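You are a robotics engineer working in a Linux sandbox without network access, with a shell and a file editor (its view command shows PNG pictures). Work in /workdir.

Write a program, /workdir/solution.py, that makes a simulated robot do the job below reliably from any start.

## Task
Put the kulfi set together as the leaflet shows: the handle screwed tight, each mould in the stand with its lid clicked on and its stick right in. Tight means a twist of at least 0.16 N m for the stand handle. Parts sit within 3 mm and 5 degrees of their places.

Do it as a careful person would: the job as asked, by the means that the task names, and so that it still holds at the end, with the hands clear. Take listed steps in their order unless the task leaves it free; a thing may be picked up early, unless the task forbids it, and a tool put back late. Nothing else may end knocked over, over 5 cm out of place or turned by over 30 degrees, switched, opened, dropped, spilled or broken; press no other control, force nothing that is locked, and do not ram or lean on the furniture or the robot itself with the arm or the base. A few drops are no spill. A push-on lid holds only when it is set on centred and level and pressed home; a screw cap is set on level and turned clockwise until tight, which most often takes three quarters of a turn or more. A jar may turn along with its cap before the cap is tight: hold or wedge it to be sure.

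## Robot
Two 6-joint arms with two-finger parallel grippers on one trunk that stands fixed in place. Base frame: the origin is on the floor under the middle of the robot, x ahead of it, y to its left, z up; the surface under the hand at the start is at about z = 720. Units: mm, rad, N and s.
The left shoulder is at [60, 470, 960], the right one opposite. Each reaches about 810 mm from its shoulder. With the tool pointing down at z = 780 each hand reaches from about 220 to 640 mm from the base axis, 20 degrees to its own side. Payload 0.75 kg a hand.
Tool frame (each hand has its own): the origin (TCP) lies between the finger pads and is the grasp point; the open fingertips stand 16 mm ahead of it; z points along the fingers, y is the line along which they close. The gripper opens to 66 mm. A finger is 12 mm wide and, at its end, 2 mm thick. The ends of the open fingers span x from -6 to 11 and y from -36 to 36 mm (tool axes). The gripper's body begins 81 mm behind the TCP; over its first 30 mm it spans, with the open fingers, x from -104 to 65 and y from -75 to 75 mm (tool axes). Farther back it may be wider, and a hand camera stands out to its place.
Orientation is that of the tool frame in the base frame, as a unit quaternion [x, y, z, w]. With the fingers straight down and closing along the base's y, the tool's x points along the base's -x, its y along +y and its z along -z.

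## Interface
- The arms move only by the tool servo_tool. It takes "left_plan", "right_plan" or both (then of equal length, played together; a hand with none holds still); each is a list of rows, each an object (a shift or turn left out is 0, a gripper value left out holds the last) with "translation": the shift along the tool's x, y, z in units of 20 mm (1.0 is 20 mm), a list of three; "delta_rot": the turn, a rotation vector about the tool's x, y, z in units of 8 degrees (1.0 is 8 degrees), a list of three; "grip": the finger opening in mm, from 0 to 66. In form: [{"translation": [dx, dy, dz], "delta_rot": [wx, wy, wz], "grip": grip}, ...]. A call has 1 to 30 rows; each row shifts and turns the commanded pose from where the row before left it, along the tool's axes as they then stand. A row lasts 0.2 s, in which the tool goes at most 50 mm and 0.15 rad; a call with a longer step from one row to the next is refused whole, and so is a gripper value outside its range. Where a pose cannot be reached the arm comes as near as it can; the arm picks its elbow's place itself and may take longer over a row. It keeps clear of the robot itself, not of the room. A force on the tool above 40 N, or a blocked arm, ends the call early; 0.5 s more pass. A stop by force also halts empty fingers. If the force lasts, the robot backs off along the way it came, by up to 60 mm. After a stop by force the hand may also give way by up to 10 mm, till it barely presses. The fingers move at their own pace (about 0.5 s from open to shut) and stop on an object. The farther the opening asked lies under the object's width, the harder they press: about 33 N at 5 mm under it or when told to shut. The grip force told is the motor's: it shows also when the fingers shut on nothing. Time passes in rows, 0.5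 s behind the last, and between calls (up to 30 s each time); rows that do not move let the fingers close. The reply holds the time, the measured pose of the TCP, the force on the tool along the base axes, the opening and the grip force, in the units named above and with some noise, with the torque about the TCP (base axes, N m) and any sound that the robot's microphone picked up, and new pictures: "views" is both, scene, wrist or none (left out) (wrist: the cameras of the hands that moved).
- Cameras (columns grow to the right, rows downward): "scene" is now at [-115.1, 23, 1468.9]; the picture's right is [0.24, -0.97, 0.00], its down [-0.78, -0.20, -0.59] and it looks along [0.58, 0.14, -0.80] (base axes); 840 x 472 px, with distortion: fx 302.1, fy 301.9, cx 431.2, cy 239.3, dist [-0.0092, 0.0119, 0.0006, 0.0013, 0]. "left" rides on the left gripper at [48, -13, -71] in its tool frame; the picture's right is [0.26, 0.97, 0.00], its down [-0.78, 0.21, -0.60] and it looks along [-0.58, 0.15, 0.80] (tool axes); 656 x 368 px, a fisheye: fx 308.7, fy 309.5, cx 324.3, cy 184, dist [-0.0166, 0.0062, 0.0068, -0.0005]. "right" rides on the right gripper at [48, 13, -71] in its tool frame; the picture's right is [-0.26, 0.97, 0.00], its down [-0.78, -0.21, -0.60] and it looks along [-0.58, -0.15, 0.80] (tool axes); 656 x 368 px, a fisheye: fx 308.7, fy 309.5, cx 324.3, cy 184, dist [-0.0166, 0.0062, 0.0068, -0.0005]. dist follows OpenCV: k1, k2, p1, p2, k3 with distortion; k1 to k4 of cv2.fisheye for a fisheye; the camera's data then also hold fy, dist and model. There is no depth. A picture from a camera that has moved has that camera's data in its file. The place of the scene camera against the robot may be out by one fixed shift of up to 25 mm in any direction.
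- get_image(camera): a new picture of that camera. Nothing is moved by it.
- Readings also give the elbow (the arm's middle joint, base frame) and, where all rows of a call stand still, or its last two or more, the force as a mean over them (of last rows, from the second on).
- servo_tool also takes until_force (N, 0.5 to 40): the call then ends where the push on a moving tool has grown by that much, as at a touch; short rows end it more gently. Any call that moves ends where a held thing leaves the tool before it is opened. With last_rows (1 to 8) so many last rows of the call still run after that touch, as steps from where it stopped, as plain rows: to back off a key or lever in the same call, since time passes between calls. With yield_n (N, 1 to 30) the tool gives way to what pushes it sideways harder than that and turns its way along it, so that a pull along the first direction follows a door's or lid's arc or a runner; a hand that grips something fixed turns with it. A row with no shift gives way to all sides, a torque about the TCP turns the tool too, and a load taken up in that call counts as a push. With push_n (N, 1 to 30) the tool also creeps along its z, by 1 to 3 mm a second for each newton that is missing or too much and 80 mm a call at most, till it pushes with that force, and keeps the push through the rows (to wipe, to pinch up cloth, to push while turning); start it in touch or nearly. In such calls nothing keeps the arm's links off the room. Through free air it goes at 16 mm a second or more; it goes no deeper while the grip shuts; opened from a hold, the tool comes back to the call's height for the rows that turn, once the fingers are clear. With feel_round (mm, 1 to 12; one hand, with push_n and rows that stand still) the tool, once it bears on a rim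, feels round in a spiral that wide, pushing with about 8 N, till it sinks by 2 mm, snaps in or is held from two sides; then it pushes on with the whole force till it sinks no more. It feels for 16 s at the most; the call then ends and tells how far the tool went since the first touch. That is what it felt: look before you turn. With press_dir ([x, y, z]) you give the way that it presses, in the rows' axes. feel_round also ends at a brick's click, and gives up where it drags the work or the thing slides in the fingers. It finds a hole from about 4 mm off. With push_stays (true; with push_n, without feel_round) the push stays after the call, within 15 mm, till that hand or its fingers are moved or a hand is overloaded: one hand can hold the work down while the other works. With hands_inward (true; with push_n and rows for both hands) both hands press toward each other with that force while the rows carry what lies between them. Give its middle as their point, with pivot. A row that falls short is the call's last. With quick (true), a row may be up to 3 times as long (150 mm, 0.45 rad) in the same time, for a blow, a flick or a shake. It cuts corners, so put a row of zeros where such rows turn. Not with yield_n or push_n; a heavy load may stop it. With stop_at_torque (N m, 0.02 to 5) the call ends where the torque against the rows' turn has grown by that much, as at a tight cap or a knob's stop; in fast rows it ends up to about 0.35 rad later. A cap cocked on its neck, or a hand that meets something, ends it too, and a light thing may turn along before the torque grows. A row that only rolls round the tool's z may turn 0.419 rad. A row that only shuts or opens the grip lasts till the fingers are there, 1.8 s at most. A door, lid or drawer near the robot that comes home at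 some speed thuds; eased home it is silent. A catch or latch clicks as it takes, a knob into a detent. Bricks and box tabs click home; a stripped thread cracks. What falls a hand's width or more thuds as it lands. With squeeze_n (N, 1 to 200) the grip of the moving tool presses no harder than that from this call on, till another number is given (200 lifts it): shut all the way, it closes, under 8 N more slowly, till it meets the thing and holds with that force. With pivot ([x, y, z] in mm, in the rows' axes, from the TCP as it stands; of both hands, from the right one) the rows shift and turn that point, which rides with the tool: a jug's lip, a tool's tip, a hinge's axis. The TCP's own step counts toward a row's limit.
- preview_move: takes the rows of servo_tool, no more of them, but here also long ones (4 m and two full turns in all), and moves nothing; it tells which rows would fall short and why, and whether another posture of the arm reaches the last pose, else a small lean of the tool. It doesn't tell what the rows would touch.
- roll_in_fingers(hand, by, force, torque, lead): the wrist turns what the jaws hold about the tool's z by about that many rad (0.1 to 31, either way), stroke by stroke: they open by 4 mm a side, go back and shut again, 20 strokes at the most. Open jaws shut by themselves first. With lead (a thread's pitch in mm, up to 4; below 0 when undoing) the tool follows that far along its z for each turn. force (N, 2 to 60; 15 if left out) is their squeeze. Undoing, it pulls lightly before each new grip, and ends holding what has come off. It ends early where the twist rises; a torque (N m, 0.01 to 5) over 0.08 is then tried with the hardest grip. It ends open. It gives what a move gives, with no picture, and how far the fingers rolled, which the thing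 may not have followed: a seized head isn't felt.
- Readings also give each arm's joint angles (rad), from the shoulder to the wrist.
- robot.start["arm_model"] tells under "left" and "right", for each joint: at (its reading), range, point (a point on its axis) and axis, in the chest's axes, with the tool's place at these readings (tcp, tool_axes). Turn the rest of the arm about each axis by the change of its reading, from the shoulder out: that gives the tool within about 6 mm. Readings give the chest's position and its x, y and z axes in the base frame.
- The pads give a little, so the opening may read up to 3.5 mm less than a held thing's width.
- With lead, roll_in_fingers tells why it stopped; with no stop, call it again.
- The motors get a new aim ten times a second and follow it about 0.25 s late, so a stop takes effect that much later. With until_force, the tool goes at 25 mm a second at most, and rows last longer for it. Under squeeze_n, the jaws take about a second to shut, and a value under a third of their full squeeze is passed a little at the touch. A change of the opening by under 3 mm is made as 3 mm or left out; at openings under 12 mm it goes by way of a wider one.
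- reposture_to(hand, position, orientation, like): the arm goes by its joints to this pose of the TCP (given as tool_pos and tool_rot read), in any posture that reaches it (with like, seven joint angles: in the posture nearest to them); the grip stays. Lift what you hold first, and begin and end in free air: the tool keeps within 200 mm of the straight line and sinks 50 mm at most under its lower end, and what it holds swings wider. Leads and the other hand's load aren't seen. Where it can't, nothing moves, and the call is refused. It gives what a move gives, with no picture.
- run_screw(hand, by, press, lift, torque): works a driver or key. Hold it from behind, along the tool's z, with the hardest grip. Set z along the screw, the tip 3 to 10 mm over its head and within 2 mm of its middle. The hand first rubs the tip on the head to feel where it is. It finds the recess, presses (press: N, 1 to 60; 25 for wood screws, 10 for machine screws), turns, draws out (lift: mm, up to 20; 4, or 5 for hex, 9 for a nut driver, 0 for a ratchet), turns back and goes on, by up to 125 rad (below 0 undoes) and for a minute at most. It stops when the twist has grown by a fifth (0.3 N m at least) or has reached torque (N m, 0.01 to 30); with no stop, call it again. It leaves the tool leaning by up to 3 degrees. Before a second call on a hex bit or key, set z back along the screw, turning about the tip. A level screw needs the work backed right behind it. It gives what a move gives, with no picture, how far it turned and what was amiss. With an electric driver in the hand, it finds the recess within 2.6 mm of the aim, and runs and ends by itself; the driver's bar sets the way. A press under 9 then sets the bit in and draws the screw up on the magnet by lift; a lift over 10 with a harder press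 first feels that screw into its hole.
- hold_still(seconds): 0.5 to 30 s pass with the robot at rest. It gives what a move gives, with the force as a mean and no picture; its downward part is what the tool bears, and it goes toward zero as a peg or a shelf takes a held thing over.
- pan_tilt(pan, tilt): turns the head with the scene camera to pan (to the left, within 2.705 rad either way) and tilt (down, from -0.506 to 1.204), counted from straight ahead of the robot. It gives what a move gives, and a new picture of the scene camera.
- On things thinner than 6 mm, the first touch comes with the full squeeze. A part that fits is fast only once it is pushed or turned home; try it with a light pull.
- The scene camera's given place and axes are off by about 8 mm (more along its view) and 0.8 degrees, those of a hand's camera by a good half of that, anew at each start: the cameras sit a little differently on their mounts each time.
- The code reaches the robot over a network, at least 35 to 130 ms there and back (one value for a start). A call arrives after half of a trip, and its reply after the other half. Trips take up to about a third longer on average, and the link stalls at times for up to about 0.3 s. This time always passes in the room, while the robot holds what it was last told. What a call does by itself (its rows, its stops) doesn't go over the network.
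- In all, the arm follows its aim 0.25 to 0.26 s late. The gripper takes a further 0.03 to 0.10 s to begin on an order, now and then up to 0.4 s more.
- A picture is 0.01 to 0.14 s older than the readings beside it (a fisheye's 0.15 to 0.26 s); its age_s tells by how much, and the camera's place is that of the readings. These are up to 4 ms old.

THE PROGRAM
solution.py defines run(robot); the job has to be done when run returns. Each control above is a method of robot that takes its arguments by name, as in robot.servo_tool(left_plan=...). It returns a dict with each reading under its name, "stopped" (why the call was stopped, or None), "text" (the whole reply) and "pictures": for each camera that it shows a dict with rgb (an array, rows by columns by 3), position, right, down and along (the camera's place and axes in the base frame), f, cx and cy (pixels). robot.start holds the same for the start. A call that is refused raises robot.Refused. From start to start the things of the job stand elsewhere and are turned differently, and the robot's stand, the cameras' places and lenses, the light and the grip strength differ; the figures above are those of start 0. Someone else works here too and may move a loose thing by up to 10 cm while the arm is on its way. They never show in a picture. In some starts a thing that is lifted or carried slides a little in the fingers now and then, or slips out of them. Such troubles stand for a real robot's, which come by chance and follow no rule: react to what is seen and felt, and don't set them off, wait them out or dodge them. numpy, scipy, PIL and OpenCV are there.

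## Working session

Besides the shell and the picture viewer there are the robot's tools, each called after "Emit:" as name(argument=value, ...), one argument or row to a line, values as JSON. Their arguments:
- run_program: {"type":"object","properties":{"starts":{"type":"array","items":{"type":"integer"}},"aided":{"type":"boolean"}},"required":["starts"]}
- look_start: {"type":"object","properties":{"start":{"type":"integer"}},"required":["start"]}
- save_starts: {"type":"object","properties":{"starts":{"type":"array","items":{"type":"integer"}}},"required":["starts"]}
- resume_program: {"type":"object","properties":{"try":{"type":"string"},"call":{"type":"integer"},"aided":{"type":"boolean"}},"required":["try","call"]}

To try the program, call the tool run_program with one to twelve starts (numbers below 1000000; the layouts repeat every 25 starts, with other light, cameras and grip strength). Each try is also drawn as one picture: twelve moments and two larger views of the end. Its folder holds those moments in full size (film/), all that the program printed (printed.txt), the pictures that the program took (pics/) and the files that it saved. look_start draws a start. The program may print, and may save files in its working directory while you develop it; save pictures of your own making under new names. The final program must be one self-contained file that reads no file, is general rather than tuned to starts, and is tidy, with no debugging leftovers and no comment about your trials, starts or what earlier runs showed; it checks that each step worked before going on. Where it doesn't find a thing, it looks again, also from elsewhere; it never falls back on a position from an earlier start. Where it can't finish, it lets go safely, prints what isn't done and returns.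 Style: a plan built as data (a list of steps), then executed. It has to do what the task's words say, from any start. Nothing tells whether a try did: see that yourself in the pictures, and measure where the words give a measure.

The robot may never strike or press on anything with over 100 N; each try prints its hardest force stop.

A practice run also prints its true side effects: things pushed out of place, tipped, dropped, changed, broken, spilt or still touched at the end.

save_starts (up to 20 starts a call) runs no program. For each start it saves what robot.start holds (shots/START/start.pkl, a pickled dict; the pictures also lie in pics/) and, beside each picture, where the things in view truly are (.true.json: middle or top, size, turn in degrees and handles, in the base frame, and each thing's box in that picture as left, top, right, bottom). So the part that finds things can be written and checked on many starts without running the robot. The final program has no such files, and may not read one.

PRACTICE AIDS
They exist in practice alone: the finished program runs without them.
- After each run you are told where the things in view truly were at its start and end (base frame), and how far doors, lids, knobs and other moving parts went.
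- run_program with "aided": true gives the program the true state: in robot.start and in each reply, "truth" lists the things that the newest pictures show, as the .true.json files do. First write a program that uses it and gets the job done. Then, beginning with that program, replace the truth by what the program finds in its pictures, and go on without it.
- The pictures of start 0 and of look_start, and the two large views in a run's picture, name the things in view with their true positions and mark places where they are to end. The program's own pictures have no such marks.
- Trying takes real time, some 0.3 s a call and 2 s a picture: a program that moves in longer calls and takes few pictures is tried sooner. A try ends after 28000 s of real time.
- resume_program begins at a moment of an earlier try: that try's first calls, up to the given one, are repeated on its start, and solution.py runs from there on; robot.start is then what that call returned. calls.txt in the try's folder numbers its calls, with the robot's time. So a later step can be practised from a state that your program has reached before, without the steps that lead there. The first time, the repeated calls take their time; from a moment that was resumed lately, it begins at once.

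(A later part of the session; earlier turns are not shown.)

```bash
cd /workdir && cat src/job.py
```

```text
from survey import *  #dev
# ---------------------------------------------------------------- the job

Joint = namedtuple("Joint", "base entry depth")
Way = namedtuple("Way", "cost arm thing lean heading")

ON_STAND = (MOULD, LID, STICK)
EASY = 1.2
SCREW_REACH = 555.0
STAND_WEIGHT = 5.0
TIGHT, WELL_TIGHT = 0.17, 0.24


def lean_cost(lean):
    return 1.5 * (lean - 0.15) ** 2 + 2 * max(0.0, -lean)


class Job(Survey):
    def __init__(self, robot):
        super().__init__(robot)
        self.stacks = {number: [] for number in [None, *range(len(SEATS))]}

    def loose(self, kind):
        return [thing for thing in self.all_of(kind) if not any(thing in stack for stack in self.stacks.values())]

    def open_joints(self, kind):
        """The joints that a thing of that kind can go into next, by the number of their seat."""
        if kind is HANDLE:
            return {None: Joint(self.stand, STUD_TOP * UP, 9.5)}
        joints = {}
        for number, seat in enumerate(SEATS):
            stack = self.stacks[number]
            if len(stack) == ON_STAND.index(kind):
                joints[number] = (Joint(self.stand, seat + RING_TOP * UP, RING_TOP - SEAT_TOP) if kind is MOULD else
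                                  Joint(stack[-1], MOULD_HEIGHT * UP, LID_OVERLAP) if kind is LID else
                                  Joint(stack[-1], LID_HEIGHT * UP, STICK_SHOULDER))
        return joints

    def best_put(self, arm, kind, lean, without=()):
        """The least effort to fit a thing held with that lean, with its heading and seat."""
        best = (np.inf, 0.0, None)
        for number, joint in self.open_joints(kind).items():
            space = self.space(without=[*without] + [joint.base] * (joint.base is not self.stand))
            home = pose(apply(joint.base.at, joint.entry) - joint.depth * UP)
            cost, heading = self.best_heading(arm, space, kind, home, lean, joint.depth + 22)
            if cost < best[0]:
                best = (cost, heading, number)
        return best

    def ways_to_pick(self, things):
        return [Way(cost + lean_cost(lean), arm, thing, lean, heading)
                for thing in things for space in [self.space(without=[thing])] for arm in self.arms for lean in LEANS
                for cost, heading in [self.best_heading(arm, space, thing.kind, thing.at, lean, self.rise(thing))]
                if np.isfinite(cost)]

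    def rise(self, thing):
        if thing.rides_on(self.stand.frame):
            return {MOULD: 55.0, STICK: 85.0}.get(thing.kind, 25.0)
        return 52.0 if thing.kind is STICK else 25.0

    def choose(self, kind):
        """The easiest way to pick up a thing of that kind so that it can be fitted; the stand is moved if need be."""
        for moves_left in (2, 1, 0):
            picks = self.ways_to_pick(self.loose(kind))
            if not picks:
                raise Trouble("no hand can get at a %s" % kind.name)
            puts = {key: self.best_put(key[0], kind, key[1])[0] for key in {(way.arm, way.lean) for way in picks}}
            best = min(picks, key=lambda way: way.cost + puts[way.arm, way.lean])
            print("CHOOSE", kind.name, best.arm.hand, "lean %.0f pick %.1f put %.1f" % (np.degrees(best.lean), best.cost, puts[best.arm, best.lean]))  #dev
            easiest = min(picks, key=lambda way: way.cost)
            if best.cost + puts[best.arm, best.lean] < (easiest.cost + EASY if moves_left == 2 else np.inf):
                return best
            if moves_left:
                self.bring_stand(self.seat_cost(easiest.arm, kind))
        raise Trouble("no hand can bring a %s to its place" % kind.name)

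    # ------------------------------------------------------------ moving the stand

    def seat_cost(self, arm, kind):
        """How awkward the open seats are for an arm, as a function of the stand's pose."""
        seats = np.array([SEATS[n] if n is not None else 0 * UP for n in self.open_joints(kind)])

        def cost(T):
            outward, to_shoulder = (seats @ T[:3, :3].T)[:, :2], (SHOULDER[arm.hand] - apply(T, seats))[:, :2]
            distance = np.linalg.norm(to_shoulder, axis=1)
            facing = (outward * to_shoulder).sum(1) / (RING_SPACING * distance)
            each = np.maximum(np.abs(distance - 440) - 70, 0) / 40 + 4 * np.maximum(-0.3 - facing, 0)
            return each.min() + np.minimum(each, 4).mean()
        return cost

    def stand_places(self, cost):
        """Poses for the stand, the best first, each with how high to carry it there and what is in the way."""
        here, choices = self.stand.at, []
        others = [t for t in self.things if not t.rides_on(self.stand.frame) and t.at[2, 3] < TABLE_Z + 60]
        clouds = [apply(t.at, t.kind.cloud)[::3] for t in others]
        points, owner = np.vstack(clouds), np.repeat(np.arange(len(others)), [len(c) for c in clouds])
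        shifts = [0 * UP] + [r * spoke for r in (25, 50, 80, 110, 145, 180, 220, 260, 310) for spoke in spokes(24)]
        candidates = [np.r_[shift, 0, 0, turn] for shift in shifts for turn in np.radians(np.arange(-180, 181, 15))
                      if self.on_table(here[:3, 3] + shift, 95.0)]
        ranked = sorted(((cost(nudge(here, d)) + np.linalg.norm(d[:3]) / 250 + 0.15 * abs(d[5]), i)
                         for i, d in enumerate(candidates)))
        for base, i in ranked:
            if len(choices) > 40 and base > sorted(c[0] for c in choices)[40]:
                break
            poses = between(here, nudge(here, candidates[i]), 30.0, 0.3)
            gaps = np.array([np.abs(apply(inv(T), points)[:, :2]).max(1) - PLATE for T in poses])
            swept = {others[k] for k in owner[gaps.min(0) < 7]}
            blocking = {others[k] for k in owner[gaps[-1] < 14]} | {t for t in swept if t.kind is not LID}
            if all(t.kind in (MOULD, LID, HANDLE) for t in blocking):
                lift = 38.0 if swept - blocking else 10.0
                choices.append((base + 2.5 * len(blocking) + lift / 30, candidates[i], lift, blocking))
        return [choice[1:] for choice in sorted(choices, key=lambda choice: choice[0])]

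    def bring_stand(self, cost):
        """Carry the stand, by its stud or its handle, to where the cost is least."""
        stand = self.stand
        grip = self.handle if self.handle.rides_on(stand.frame) else stand
        for change, lift, blocking in self.stand_places(cost):
            if np.linalg.norm(change[:3]) < 30 and abs(change[5]) < 0.3:
                return
            if self.way_to_carry(grip, change, lift, blocking):
                break
        else:
            return
        path = [nudge(stand.at, change * share) for share in np.linspace(0, 1, 9)]
        print("STAND", stand.at[:2, 3], change[[0, 1, 5]], lift, [t.kind.name for t in blocking])  #dev
        for thing in blocking:
            self.set_aside(thing, path)
        way = self.way_to_carry(grip, change, lift, ())
        if not way:
            raise Trouble("no hand can get at the stand")
        self.carry_stand(way, change, lift)

    def way_to_carry(self, grip, change, lift, without):
        space, ways = self.space(without=[grip, *without]), []
        rest = self.space(without=[t for t in self.things if t.rides_on(self.stand.frame)] + [*without])
        for arm in self.arms:
            for lean in LEANS[1:-1] if not arm.held else ():
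                for heading in bearing(arm.hand, grip.at[:3, 3]) + TURNS:
                    first = grasp_pose(grip.kind, grip.at, heading, lean)
                    last = grasp_pose(grip.kind, shifted(grip.at, change[:3]), heading + change[5], lean)
                    if max(wrist_reach(arm.hand, first), wrist_reach(arm.hand, last)) < EASY_REACH:
                        cost = effort(arm.hand, first, 20) + effort(arm.hand, last, 20) + lean_cost(lean)
                        ways.append(Way(cost, arm, grip, lean, heading))
        for way in sorted(ways, key=lambda way: way.cost)[:25]:
            poses = [grasp_pose(grip.kind, shifted(grip.at, share * change[:3]), way.heading + share * change[5], way.lean)
                     for share in np.linspace(0, 1, 9)]
            width = grip.kind.grip_width + FINGER_ROOM
            moving = [shifted(T, lift * UP) for T in poses] + [poses[-1], backed(poses[-1], 60)]
            if (space.least(way.arm, [poses[0], backed(poses[0], 30), backed(poses[0], 70)], width) > 4
                    and rest.least(way.arm, moving, width) > 8
                    and np.abs(np.diff([solve(way.arm.hand, T) for T in poses], axis=0)).max() < 1):
                return way
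        return None

    def carry_stand(self, way, change, lift):
        arm, grip, stand = way.arm, way.thing, self.stand
        poses = [grasp_pose(grip.kind, shifted(grip.at, share * change[:3]), way.heading + share * change[5], way.lean)
                 for share in np.linspace(0, 1, 9)]
        self.pick(arm, grip, way.heading, way.lean, poses)
        start, hold, sag = stand.at, inv(stand.at) @ arm.at, arm.sag
        arm.sag = sag + arm.give(STAND_WEIGHT * UP)
        arm.settle(0 * UP, arm.at[:3, 3] + lift * UP, 4.0, 2.5, 3)
        self.state(arm, "lifted")  #dev
        arm.move(*[shifted(nudge(start, change * share), lift * UP) @ hold for share in np.linspace(0, 1, 5)], step=12.0)
        self.state(arm, "carried")  #dev
        arm.sag = sag
        arm.move(nudge(start, change) @ hold, step=3.0, free=False)
        arm.creep(0 * UP, (nudge(start, change) @ hold)[:3, 3] - UP, free=False)
        self.state(arm, "down")  #dev
        end = inv(self.world.table.at) @ arm.at @ inv(hold)
        yaw = np.arctan2(end[1, 0], end[0, 0])
        stand.frame.reset(self.world.table, pose(end[:3, 3] * (1, 1, 0), rot_z(yaw)), 3 * SLID)
        arm.grip(grip.kind.grip_width + FINGER_ROOM)
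        arm.move(backed(arm.at, 60), step=10.0, rest=2)
        self.confirm(stand, arm)

    def confirm(self, thing, *arms):
        """See a thing from where these hand cameras are, or else from elsewhere."""
        if not any([self.look(arm, thing)[0] for arm in arms]) and not self.inspect(thing):
            raise self.lose(thing, "is not where it was left")
        print("  ", self.true(thing))  #dev

    def set_aside(self, thing, path):
        """Move a thing to a free spot of the table, away from the stand's path."""
        ways = self.ways_to_pick([thing])
        if not ways:
            raise Trouble("no hand can get at the %s that is in the way" % thing.kind.name)
        way = min(ways, key=lambda way: way.cost)
        self.take(way)
        self.put_down(way.arm, path)

    def put_down(self, arm, path=()):
        thing, kind = arm.held, arm.held.kind
        lean = held_lean(thing)
        space = self.space(without=[thing])
        taken = np.vstack([space.balls[:-1, :2]] + [apply(T, STAND.cloud[::8])[:, :2] for T in path])
        spots = [SHOULDER[arm.hand] * (1, 1, 0) + TABLE_Z * UP + r * spoke for r in range(330, 560, 30) for spoke in spokes(72)]
        ranked = sorted((max(0.0, 80 - room) / 20 + np.linalg.norm(spot - thing.at[:3, 3]) / 200, i)
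                        for i, spot in enumerate(spots) if self.on_table(spot, 60.0)
                        for room in [np.linalg.norm(taken - spot[:2], axis=1).min()] if room > kind.radius + 20)
        for _, i in ranked[:30]:
            cost, heading = self.best_heading(arm, space, kind, pose(spots[i]), lean, 25.0)
            if cost < 3 * EASY:
                break
        else:
            raise Trouble("there is no room on the table for the %s" % kind.name)
        foot = spots[i] + (self.world.table.at[2, 3] - TABLE_Z) * UP
        self.go_to_work(arm, [upright_pose(thing.frame.T, foot + up * UP, hand_axes(heading, lean)) for up in (20, 0)])
        self.check_hold(arm)
        arm.move(upright_pose(thing.frame.T, foot + 7 * UP, hand_axes(heading, lean)), step=5.0)
        arm.creep(thing.frame.T[:3, 3], foot - 0.5 * UP, free=False)
        self.let_go(arm, self.world.table)
        thing.frame.reset(self.world.table, pose(thing.frame.T[:3, 3] * (1, 1, 0)), 2 * SLID)
        self.confirm(thing, arm)

    # ------------------------------------------------------------ fitting the parts

    def take(self, way):
        self.pick(way.arm, way.thing, way.heading, way.lean)
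        self.take_along(way.arm, way.thing)
        way.arm.move(shifted(way.arm.at, self.rise(way.thing) * UP), step=10.0, rest=2)
        self.check_hold(way.arm)

    def fit(self, kind):
        """Bring one more thing of that kind into its joint."""
        if not any(arm.held for arm in self.arms):
            self.take(self.choose(kind))
        arm = next(arm for arm in self.arms if arm.held)
        thing, watcher, lean = arm.held, self.other(arm), held_lean(arm.held)
        cost, heading, number = self.best_put(arm, kind, lean, [thing])
        if not np.isfinite(cost):
            raise Trouble("the %s cannot be fitted the way it is held" % kind.name)
        joint = self.open_joints(kind)[number]

        def foot(height):
            return apply(joint.base.at, joint.entry) + height * UP

        def held_at(height):
            return upright_pose(thing.frame.T, foot(height), hand_axes(heading, lean))

        self.go_to_work(arm, [held_at(22), held_at(-joint.depth)])
        self.check_hold(arm)
        self.watch(watcher, foot(3), [backed(held_at(-joint.depth), 60), held_at(-joint.depth), held_at(8)], [thing])
        self.see(watcher, thing)
        arm.move(held_at(11), step=5.0)
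        arm.creep(thing.frame.T[:3, 3], foot(5))
        self.check_hold(arm)
        self.see(watcher, thing)
        arm.settle(thing.frame.T[:3, 3], foot(2.5), 0.8, 1.5, 4)
        self.heard = ""
        self.lower(arm, foot, joint.depth - 3 * (kind is STICK))
        if kind is LID:
            self.click(arm, foot(0), hand_axes(heading, lean))
        self.let_go(arm, joint.base.frame)
        thing.frame.reset(joint.base.frame, pose(joint.entry - joint.depth * UP), 0.6 * LOOSE)
        for part in [self.stand] + self.stacks[number]:
            self.doubt(part, 0.4)
        self.confirm(thing, arm, watcher)
        off = thing.frame.T[:3, 3] - joint.entry + joint.depth * UP
        print("FITTED", kind.name, number, off, thing.frame.T[:2, 2], "t", self.robot.t)  #dev
        if np.linalg.norm(off) > 2.8 or thing.frame.T[2, 2] < np.cos(0.08):
            raise Trouble("the %s does not sit in its place" % kind.name)
        self.stacks[number].append(thing)

    def see(self, arm, thing):
        """Make sure of where a thing is against the stand."""
        stand_seen, seen = self.look(arm, self.stand, thing)
        if stand_seen is False:
            raise self.lose(self.stand, "is not where it was")
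        if not seen and thing.kind is not MOULD:
            self.used_views.append(arm.camera.at[:3, 3])
            raise Trouble("the %s is not to be seen at the stand" % thing.kind.name)

    def lower(self, arm, foot, depth):
        """Let the held thing down into its joint, giving up where it is held up."""
        thing = arm.held
        for height in [h for h in (-1.5, -6, -12, -22, -36, -52) if h > 2 - depth] + [-depth]:
            arm.creep(thing.frame.T[:3, 3], foot(height), free=False)
            print("    lower", height, thing.at[:3, 3] - foot(0), arm.force)  #dev
            if thing.at[2, 3] - foot(height)[2] > 4.5:
                arm.move(shifted(arm.at, (20 - height) * UP), step=8.0)
                raise Trouble("the %s does not go in" % thing.kind.name)

    def click(self, arm, middle, axes):
        """Press the held lid down, harder and harder, until it snaps."""
        lid, trim = arm.held, 0 * UP
        for force in (5, 9, 13, 17, 21, 25, 29, 33):
            off = (middle - lid.at[:3, 3]) * (1, 1, 0)
            trim = np.clip(trim + 0.5 * off, -3, 3)
            stopped = arm.press(upright_pose(lid.frame.T, lid.at[:3, 3] + off + trim, axes), LID.pad, force)
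            print("    press", force, lid.at[:3, 3] - middle, lid.at[:2, 2] * 57.3, arm.force)  #dev
            if stopped or "snap" in self.heard:
                break
        arm.press(upright_pose(lid.frame.T, np.r_[middle[:2], lid.at[2, 3]], axes), LID.pad, 0)
        if "snap" not in self.heard:
            print("NO SNAP")  #dev

    # ------------------------------------------------------------ the handle

    def screwing_arm(self, point):
        return min(self.arms, key=lambda arm: np.linalg.norm((point - SHOULDER[arm.hand])[:2]))

    def place_stand(self):
        """See to it that the stand is where the handle can be set on and turned from above."""
        ways = self.ways_to_pick([self.handle])
        if not ways:
            raise Trouble("no hand can get at the handle")
        setter = min(ways, key=lambda way: way.cost).arm

        def reach(arm, T):
            return np.linalg.norm((T[:3, 3] - SHOULDER[arm.hand])[:2])

        def shortfall(T):
            return max(0.0, reach(self.screwing_arm(T[:3, 3]), T) - SCREW_REACH, reach(setter, T) - 690)

        if shortfall(self.stand.at) > 10:
            later = self.seat_cost(setter, MOULD)
            self.bring_stand(lambda T: 5 * shortfall(T) + later(T))

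    def screw(self):
        stand, handle = self.stand, self.handle
        arm = self.screwing_arm(stand.at[:3, 3])
        watcher = self.other(arm)

        def on_knob(roll):
            return grasp_pose(HANDLE, pose(apply(handle.at, 117 * UP) - 117 * UP),
                              bearing(arm.hand, stand.at[:3, 3]) - roll, 0.0)

        sweep = [on_knob(roll) for roll in np.linspace(-2.8, 2.8, 7)]
        self.go_to_work(arm, [backed(on_knob(-2.75), 45)] + sweep, HANDLE.grip_width + FINGER_ROOM)
        self.watch(watcher, apply(stand.at, 80 * UP), sweep, [handle, stand])
        running, stopped, twist = [0.15], None, 0.0
        for _ in range(14):
            self.see(watcher, handle)
            print("  foot", handle.frame.T[:3, 3], "twist %.2f" % twist, self.true(handle), self.true(stand))  #dev
            if twist > TIGHT and handle.frame.T[2, 3] < HUB_TOP + 1.5:
                return arm.move(backed(on_knob(-2.75), 50), step=10.0, rest=2)
            arm.move(on_knob(-2.75), step=10.0)
            arm.settle(HANDLE.pad, apply(handle.at, HANDLE.grip_height * UP), 0.9, 2.5, 3)
            arm.grip(0)
            if stopped:
                stopped, twist = None, self.tighten(arm, on_knob(-2.75), np.median(running))
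            else:
                arm.press(on_knob(-2.75), HANDLE.pad, 8)
                stopped = arm.roll(5.5, 0.3, rest=3, stop_at_torque=0.12)
                running += [] if stopped else [arm.twist]
            self.state(arm, "rolled %s" % bool(stopped))  #dev
            arm.press(arm.at, HANDLE.pad, 0)
            arm.grip(HANDLE.grip_width + FINGER_ROOM)
            arm.roll(-2.75 - arm.joints[5])
            stand.frame.loosen(SLID * (2, 2, 1, 1, 1, 5))
            handle.frame.reset(stand.frame, pose(handle.frame.T[2, 3] * UP), (0.2, 0.2, 1.0, 0.005, 0.005, 1e-4))
        raise Trouble("the handle does not get tight")

    def tighten(self, arm, T, running):
        """Turn on in small steps while pressing the stand down; returns the twist beyond that of free running."""
        arm.press(T, HANDLE.pad, 14)
        twists = []
        while len(twists) < 3 or (len(twists) < 18 and 0.04 < np.median(twists[-3:]) < WELL_TIGHT):
            arm.roll(0.04, rest=3)
            twists.append(arm.twist - running)
        print("TWIST running %.2f" % running, np.array(twists))  #dev
        return max(np.median(twists[i:i + 3]) for i in range(len(twists) - 2))

    # ------------------------------------------------------------ after trouble

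    def recover(self):
        """Free the hands that hold nothing, and find again what has got lost."""
        for arm in self.arms:
            if arm.held and arm.width < EMPTY:
                print(self.lose(arm.held, "has slipped out of the fingers"))
            if not arm.held and arm.width < EMPTY:
                arm.grip(30)
        self.survey()

    def wake(self):
        for arm in self.arms:
            arm.stay()


# ---------------------------------------------------------------- the plan

Step = namedtuple("Step", "goal action arguments")
ATTEMPTS = 6

PLAN = ([Step("get the arms ready", Job.wake, ()),
         Step("find the parts", Job.survey, ()),
         Step("have the stand within reach", Job.place_stand, ()),
         Step("set the handle on the stand", Job.fit, (HANDLE,)),
         Step("screw the handle tight", Job.screw, ())]
        + [Step(goal % number, Job.fit, (kind,))
           for kind, goal in ((MOULD, "put mould %d in the stand"), (LID, "click lid %d on"), (STICK, "put stick %d in"))
           for number in range(1, kind.count + 1)]
        + [Step("take the hands clear", Job.park_both, ())])


def carry_out(job, step):
    """Do one step, starting it again after trouble; tells whether it got done."""
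    job.used_views.clear()
    for attempt in range(ATTEMPTS):
        try:
            if attempt:
                job.recover()
            step.action(job, *step.arguments)
            return True
        except (Trouble, job.robot.Refused) as trouble:
            print("TROUBLE", job.robot.n, "t", job.robot.t, end=" ")  #dev
            print("%s: %s" % (step.goal, trouble))
    return False


def run(robot):
    robot = Counted(robot)  #dev
    job = Job(robot)
    for done, step in enumerate(PLAN):
        checkpoint(job, "s%02d" % done)  #dev
        if not carry_out(job, step):
            print("Not done:", "; ".join(step.goal for step in PLAN[done:]))
            return
    print("The kulfi set is put together.")
```

```bash
cd /workdir && cat src/kin.py src/arm.py
```

```text
from collections import namedtuple
from contextlib import suppress
from functools import lru_cache

import cv2
import numpy as np
from scipy.ndimage import map_coordinates
from scipy.sparse.csgraph import dijkstra
from scipy.spatial import ConvexHull
from scipy.spatial.transform import Rotation

# ---------------------------------------------------------------- geometry

UP = np.array([0.0, 0.0, 1.0])
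DOWN = np.diag([-1.0, 1.0, -1.0])
HANDS = ("left", "right")
MIRROR = {"left": np.array([-1.0, 1, 1, -1, 1, -1]), "right": np.ones(6)}
SHOULDER = {"left": np.array([60.0, 470.0, 960.0]), "right": np.array([60.0, -470.0, 960.0])}
UPPER_ARM = np.array([59.55, 0.0, 300.0])
FOREARM = 300.0
WRIST_TO_TCP = 199.75
FULL_REACH, EASY_REACH = 603.0, 590.0
Q_LOW = np.array([-3.05, -1.81, 0.035, -3.05, -1.83, -3.05])
Q_HIGH = np.array([3.05, 1.22, 3.10, 3.05, 2.19, 3.05])


def unit(v):
    return v / np.linalg.norm(v)


def wrap(a, period=2 * np.pi):
    return (a + period / 2) % period - period / 2


def rot(v):
    return cv2.Rodrigues(np.array(v, float))[0]


def rotvec(R):
    return Rotation.from_matrix(R).as_rotvec()


def rot_y(a):
    c, s = np.cos(a), np.sin(a)
    return np.array([[c, 0, s], [0, 1, 0], [-s, 0, c]])


def rot_z(a):
    c, s = np.cos(a), np.sin(a)
    return np.array([[c, -s, 0], [s, c, 0], [0, 0, 1]])


def align(a, b):
    """The shortest turn that takes direction a to direction b."""
    axis = np.cross(a, b)
    return rot(axis * np.arctan2(np.linalg.norm(axis), a @ b) / max(np.linalg.norm(axis), 1e-12))


def pose(p=(0, 0, 0), R=np.eye(3)):
    T = np.eye(4)
    T[:3, :3], T[:3, 3] = R, p
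    return T


def inv(T):
    return pose(-T[:3, :3].T @ T[:3, 3], T[:3, :3].T)


def apply(T, points):
    return np.asarray(points, float) @ T[:3, :3].T + T[:3, 3]


def nudge(T, d):
    """T shifted by d[:3] and turned about its own origin by d[3:], both in the outer axes."""
    return pose(T[:3, 3] + d[:3], rot(d[3:]) @ T[:3, :3])


def shifted(T, offset):
    return pose(T[:3, 3] + offset, T[:3, :3])


def difference(A, B):
    """The d for which nudge(B, d) is A."""
    return np.r_[A[:3, 3] - B[:3, 3], rotvec(A[:3, :3] @ B[:3, :3].T)]


def hand_axes(heading, lean):
    """Tool axes with the fingers down, leaning by lean toward heading; the camera trails."""
    return rot_z(heading) @ rot_y(-lean) @ DOWN


# ---------------------------------------------------------------- arm kinematics

def chain(hand, q):
    """Tool pose, joint points and joint axes; q counts as on the right arm."""
    R1 = rot_z(q[0])
    R2 = R1 @ rot_y(q[1])
    R3 = R2 @ rot_y(q[2])
    R4 = R3 @ rot_z(q[3])
    R5 = R4 @ rot_y(q[4])
    shoulder = SHOULDER[hand]
    elbow = shoulder + R2 @ UPPER_ARM
    wrist = elbow + R3[:, 2] * FOREARM
    tool = pose(wrist + R5[:, 2] * WRIST_TO_TCP, R5 @ rot_z(q[5]))
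    points = np.array([shoulder, shoulder, elbow, wrist, wrist, wrist])
    axes = np.array([UP, R1[:, 1], R1[:, 1], R3[:, 2], R4[:, 1], R5[:, 2]])
    return tool, points, axes


def forward(hand, q):
    return chain(hand, q)[0]


def jacobian(hand, q):
    tool, points, axes = chain(hand, q)
    return np.vstack([np.cross(axes, tool[:3, 3] - points).T, axes.T])


def wrist_reach(hand, T):
    return np.linalg.norm(T[:3, 3] - WRIST_TO_TCP * T[:3, 2] - SHOULDER[hand])


def solve(hand, T):
    """Joint angles that come nearest to a tool pose, with the elbow up and the wrist unflipped."""
    w = T[:3, 3] - WRIST_TO_TCP * T[:3, 2] - SHOULDER[hand]
    upper, offset = np.linalg.norm(UPPER_ARM), np.arctan2(UPPER_ARM[0], UPPER_ARM[2])
    c = np.clip((w @ w - upper ** 2 - FOREARM ** 2) / (2 * upper * FOREARM), -1, 1)
    bend = np.arccos(c)
    q1 = np.arctan2(w[1], w[0])
    q2 = np.arctan2(np.hypot(w[0], w[1]), w[2]) - np.arctan2(FOREARM * np.sin(bend), upper + FOREARM * c) - offset
    q3 = bend + offset
    W = (rot_z(q1) @ rot_y(q2 + q3)).T @ T[:3, :3]
    return np.array([q1, q2, q3, np.arctan2(W[1, 2], W[0, 2]), np.arccos(np.clip(W[2, 2], -1, 1)),
                     np.arctan2(W[2, 1], -W[2, 0])])


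def inverse(hand, T, reach=FULL_REACH):
    """Joint angles for a tool pose, or None if it is out of reach."""
    if wrist_reach(hand, T) > reach:
        return None
    q = solve(hand, T)
    return q if np.all((q > Q_LOW) & (q < Q_HIGH)) else None
from spot import *  #dev
# ---------------------------------------------------------------- moving a soft arm exactly

FRICTION = np.array([0.0045, 0.0115, 0.008, 0.004, 0.003, 0.005])
SAG = np.array([0.0, -0.004, 0.0, 0.0, 0.002, 0.0])
STIFFNESS = np.array([75.0, 195.0, 205.0, 35.0, 75.0, 10.0]) * 1000
STILL = np.array([0.0005, 0.0006, 0.0008, 0.0012, 0.0012, 0.004])
OPEN = 66.0


class Trouble(Exception):
    """A step did not go as it should."""


class NoWay(Trouble):
    """An arm cannot get to a pose; nothing has moved."""


def read_joints(reply, hand):
    """Joint angles, refined with the finer readings of the tool's and the elbow's places."""
    read = np.delete(reply[hand + "_joint angles"], 2) * MIRROR[hand]
    tool = pose(reply[hand + "_tool_pos"], Rotation.from_quat(reply[hand + "_tool_rot"]).as_matrix())
    T, points, axes = chain(hand, read)
    weight = np.repeat([10.0, 1250.0], 3)
    elbow = np.zeros((3, 6))
    elbow[:, :2] = np.cross(axes[:2], points[2] - points[0]).T
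    A = np.vstack([jacobian(hand, read) * weight[:, None], 10 * elbow, 2500 * np.eye(6)])
    b = np.r_[difference(tool, T) * weight, 10 * (reply[hand + "_elbow"] - points[2]), np.zeros(6)]
    return read + np.linalg.lstsq(A, b, rcond=None)[0]


def between(A, B, step=25.0, turn=0.1):
    """Evenly spaced poses from just after A to B."""
    d = difference(B, A)
    n = int(max(1, np.ceil(np.linalg.norm(d[:3]) / step), np.ceil(np.linalg.norm(d[3:]) / turn)))
    return [nudge(A, d * (i + 1) / n) for i in range(n)]


class Arm:
    """One arm. Each joint sticks until its aim leads it by more than its friction, so the aim gets that lead."""

    def __init__(self, robot, world, hand, on_reply):
        self.robot, self.hand, self.on_reply = robot, hand, on_reply
        self.tool = Tool(world, hand, read_joints(robot.start, hand))
        self.aim = forward(hand, self.tool.q)
        self.sag, self.friction, self.way = SAG.copy(), FRICTION.copy(), np.zeros(6)
        mount = inv(self.aim) @ Picture(robot.start["pictures"][hand]).given
        self.camera = Frame(world, self.tool, mount, np.repeat([3.8, 0.006], 3))
        self.held = None
        self.read(robot.start)

    @property
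    def at(self):
        return self.tool.at

    @property
    def joints(self):
        return self.tool.true_joints(self.tool.q)

    @property
    def twist(self):
        """The torque with which the last joint turns the tool clockwise."""
        return -self.moment @ forward(self.hand, self.tool.q)[:3, 2]

    def read(self, reply):
        self.tool.moved_to(read_joints(reply, self.hand))
        self.width = reply[self.hand + "_gripper_width"]
        self.force, self.moment = np.array(reply[self.hand + "_force"]), np.array(reply[self.hand + "_moment"])

    def send(self, aims, rest=1, grip=None, turn=0.14, **options):
        """Play tool aims as rows; returns why the arm was stopped, or None."""
        rows = []
        dev = dict(hand=self.hand, q0=self.tool.q, a0=solve(self.hand, self.aim), aims=[solve(self.hand, T) for T in aims[-3:]])  #dev
        for target in aims:
            for T in between(self.aim, target, 45.0, turn):
                step = inv(self.aim) @ T
                step[:3, 3] = step[:3, 3].round(1)
                rows.append({"translation": (step[:3, 3] / 20).tolist(),
                             "delta_rot": (rotvec(step[:3, :3]) / np.radians(8)).tolist()})
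                self.aim = pose(apply(self.aim, step[:3, 3]), rot(rotvec(T[:3, :3])))
        rows += [{"translation": [0.0, 0.0, 0.0]} for _ in range(rest)]
        if grip is not None:
            rows[0]["grip"] = float(np.clip(grip, 0, OPEN))
        for first in range(0, len(rows), 30):
            reply = self.robot.servo_tool(**{self.hand + "_plan": rows[first:first + 30]}, **options)
            self.on_reply(reply)
            if reply["stopped"]:
                self.stay()
                return reply["stopped"]
        dev_move(self, dev, rest)  #dev
        return None

    def stay(self):
        """Make the pose that is read the arm's aim, so that the aim is known again."""
        self.aim = forward(self.hand, self.tool.q)
        with suppress(self.robot.Refused):
            self.on_reply(self.robot.reposture_to(
                hand=self.hand, position=self.aim[:3, 3].tolist(),
                orientation=Rotation.from_matrix(self.aim[:3, :3]).as_quat().tolist(),
                like=np.insert(self.tool.q * MIRROR[self.hand], 2, 0.0).tolist()))

    def lag(self):
        """How far the aim leads each joint, counted from the middle of the friction's band."""
        return solve(self.hand, self.aim) - self.tool.q - self.sag

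    def learn_friction(self, way, gain):
        """Correct the friction's band after a free move that ended with the joints going that way."""
        lag = self.lag()
        pushed = np.where(way != 0, way, np.sign(lag) * (np.abs(lag) > self.friction))
        error = gain * np.clip(np.abs(pushed) * (lag - pushed * self.friction), -0.02, 0.02)
        widening = 0.3 * error * (pushed == -self.way)
        self.sag = np.clip(self.sag + error - widening, -0.06, 0.06)
        self.friction = np.clip(self.friction + pushed * widening, 0.4 * FRICTION, FRICTION + 0.012)
        self.way = np.where(way != 0, way, self.way)

    def track(self, joints, free=True, **options):
        """Follow true joint angles, one set a row."""
        last, way, aims = self.tool.q, np.zeros(6), []
        for q in map(self.tool.motor_joints, joints):
            moving = np.abs(q - last) > STILL
            turning = moving & (np.sign(q - last) != way)
            way = np.where(moving, np.sign(q - last), way)
            lead = self.sag + way * self.friction
            if turning[:3].any() and (not aims or np.abs(q - last).max() < 0.03):
                aims.append(forward(self.hand, last + lead))
            last = np.where(moving, q, last)
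            aims.append(forward(self.hand, last + lead))
        stopped = self.send(aims, **options)
        if stopped:
            raise Trouble(stopped)
        if free and np.linalg.norm(forward(self.hand, joints[-1])[:3, 3] - self.at[:3, 3]) > 40:
            print("  short", forward(self.hand, joints[-1])[:3, 3], self.at[:3, 3], self.lag(), self.sag)  #dev
            self.sag = SAG.copy()
            self.stay()
            raise Trouble("the %s arm fell short" % self.hand)
        if free:
            self.learn_friction(way * moving, 0.7)

    def move(self, *targets, step=15.0, **options):
        """In straight lines through true tool poses."""
        poses = [T for A, B in zip((self.at,) + targets, targets) for T in between(A, B, step)]
        joints = [inverse(self.hand, T) for T in poses]
        if any(q is None for q in joints):
            raise NoWay("a place is out of the %s arm's reach" % self.hand)
        self.track(joints, **options)

    def creep(self, point, goal, free=True):
        """Shift the aim, without turning it, so that a point of the tool comes to goal."""
        before, lag, here = self.tool.q, self.lag(), apply(self.at, point)
        to_joints = np.linalg.inv(jacobian(self.hand, before))[:, :3]
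        to_point = (carried(here - self.at[:3, 3]) @ jacobian(self.hand, self.tool.true_joints(before)))[:3]
        friction = np.maximum(self.friction, np.abs(lag))
        shift = wanted = goal - here
        for pitch in (2.0, 0.5, 0.15):
            shifts = shift + pitch * (np.indices((17, 17, 17)).reshape(3, -1).T - 8)
            lead = lag + shifts @ to_joints.T
            miss = (lead - np.clip(lead, -friction, friction)) @ to_point.T - wanted
            cost = (miss ** 2) @ (1, 1, 0.3) + 0.003 * ((shifts - wanted) ** 2).sum(1)
            shift = shifts[np.argmin(cost)]
        stopped = self.send(between(self.aim, shifted(self.aim, shift), 5.0))
        if stopped:
            raise Trouble(stopped)
        if free:
            moved = self.tool.q - before
            self.learn_friction(np.sign(moved) * (np.abs(moved) > STILL), 0.8)

    def settle(self, point, goal, across=0.6, up=1.2, tries=5):
        for _ in range(tries):
            miss = goal - apply(self.at, point)
            print("    miss", miss.round(1))  #dev
            if np.hypot(miss[0], miss[1]) < across and abs(miss[2]) < up:
                break
            self.creep(point, goal)

    def give(self, force, point=0 * UP):
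        """The lead that the joints need to bring a force to bear at a point of the tool."""
        return jacobian(self.hand, self.joints).T @ np.r_[force, np.cross(self.at[:3, :3] @ point, force)] / STIFFNESS

    def press(self, T, point, force):
        """Aim so that a point of the tool, held up at the tool pose T, pushes straight down with that force."""
        aim = forward(self.hand, self.tool.motor_joints(solve(self.hand, T)) + self.sag + self.give(-force * UP, point))
        return self.send(between(self.aim, aim, 4.0))

    def roll(self, angle, turn=0.4, **options):
        """Turn the last joint alone."""
        count = int(np.ceil(abs(angle) / turn))
        aims = [self.aim @ pose(R=rot_z(angle * (i + 1) / count)) for i in range(count)]
        return self.send(aims, turn=turn + 0.01, **options)

    def grip(self, width, **options):
        self.send([], grip=width, **options)
```

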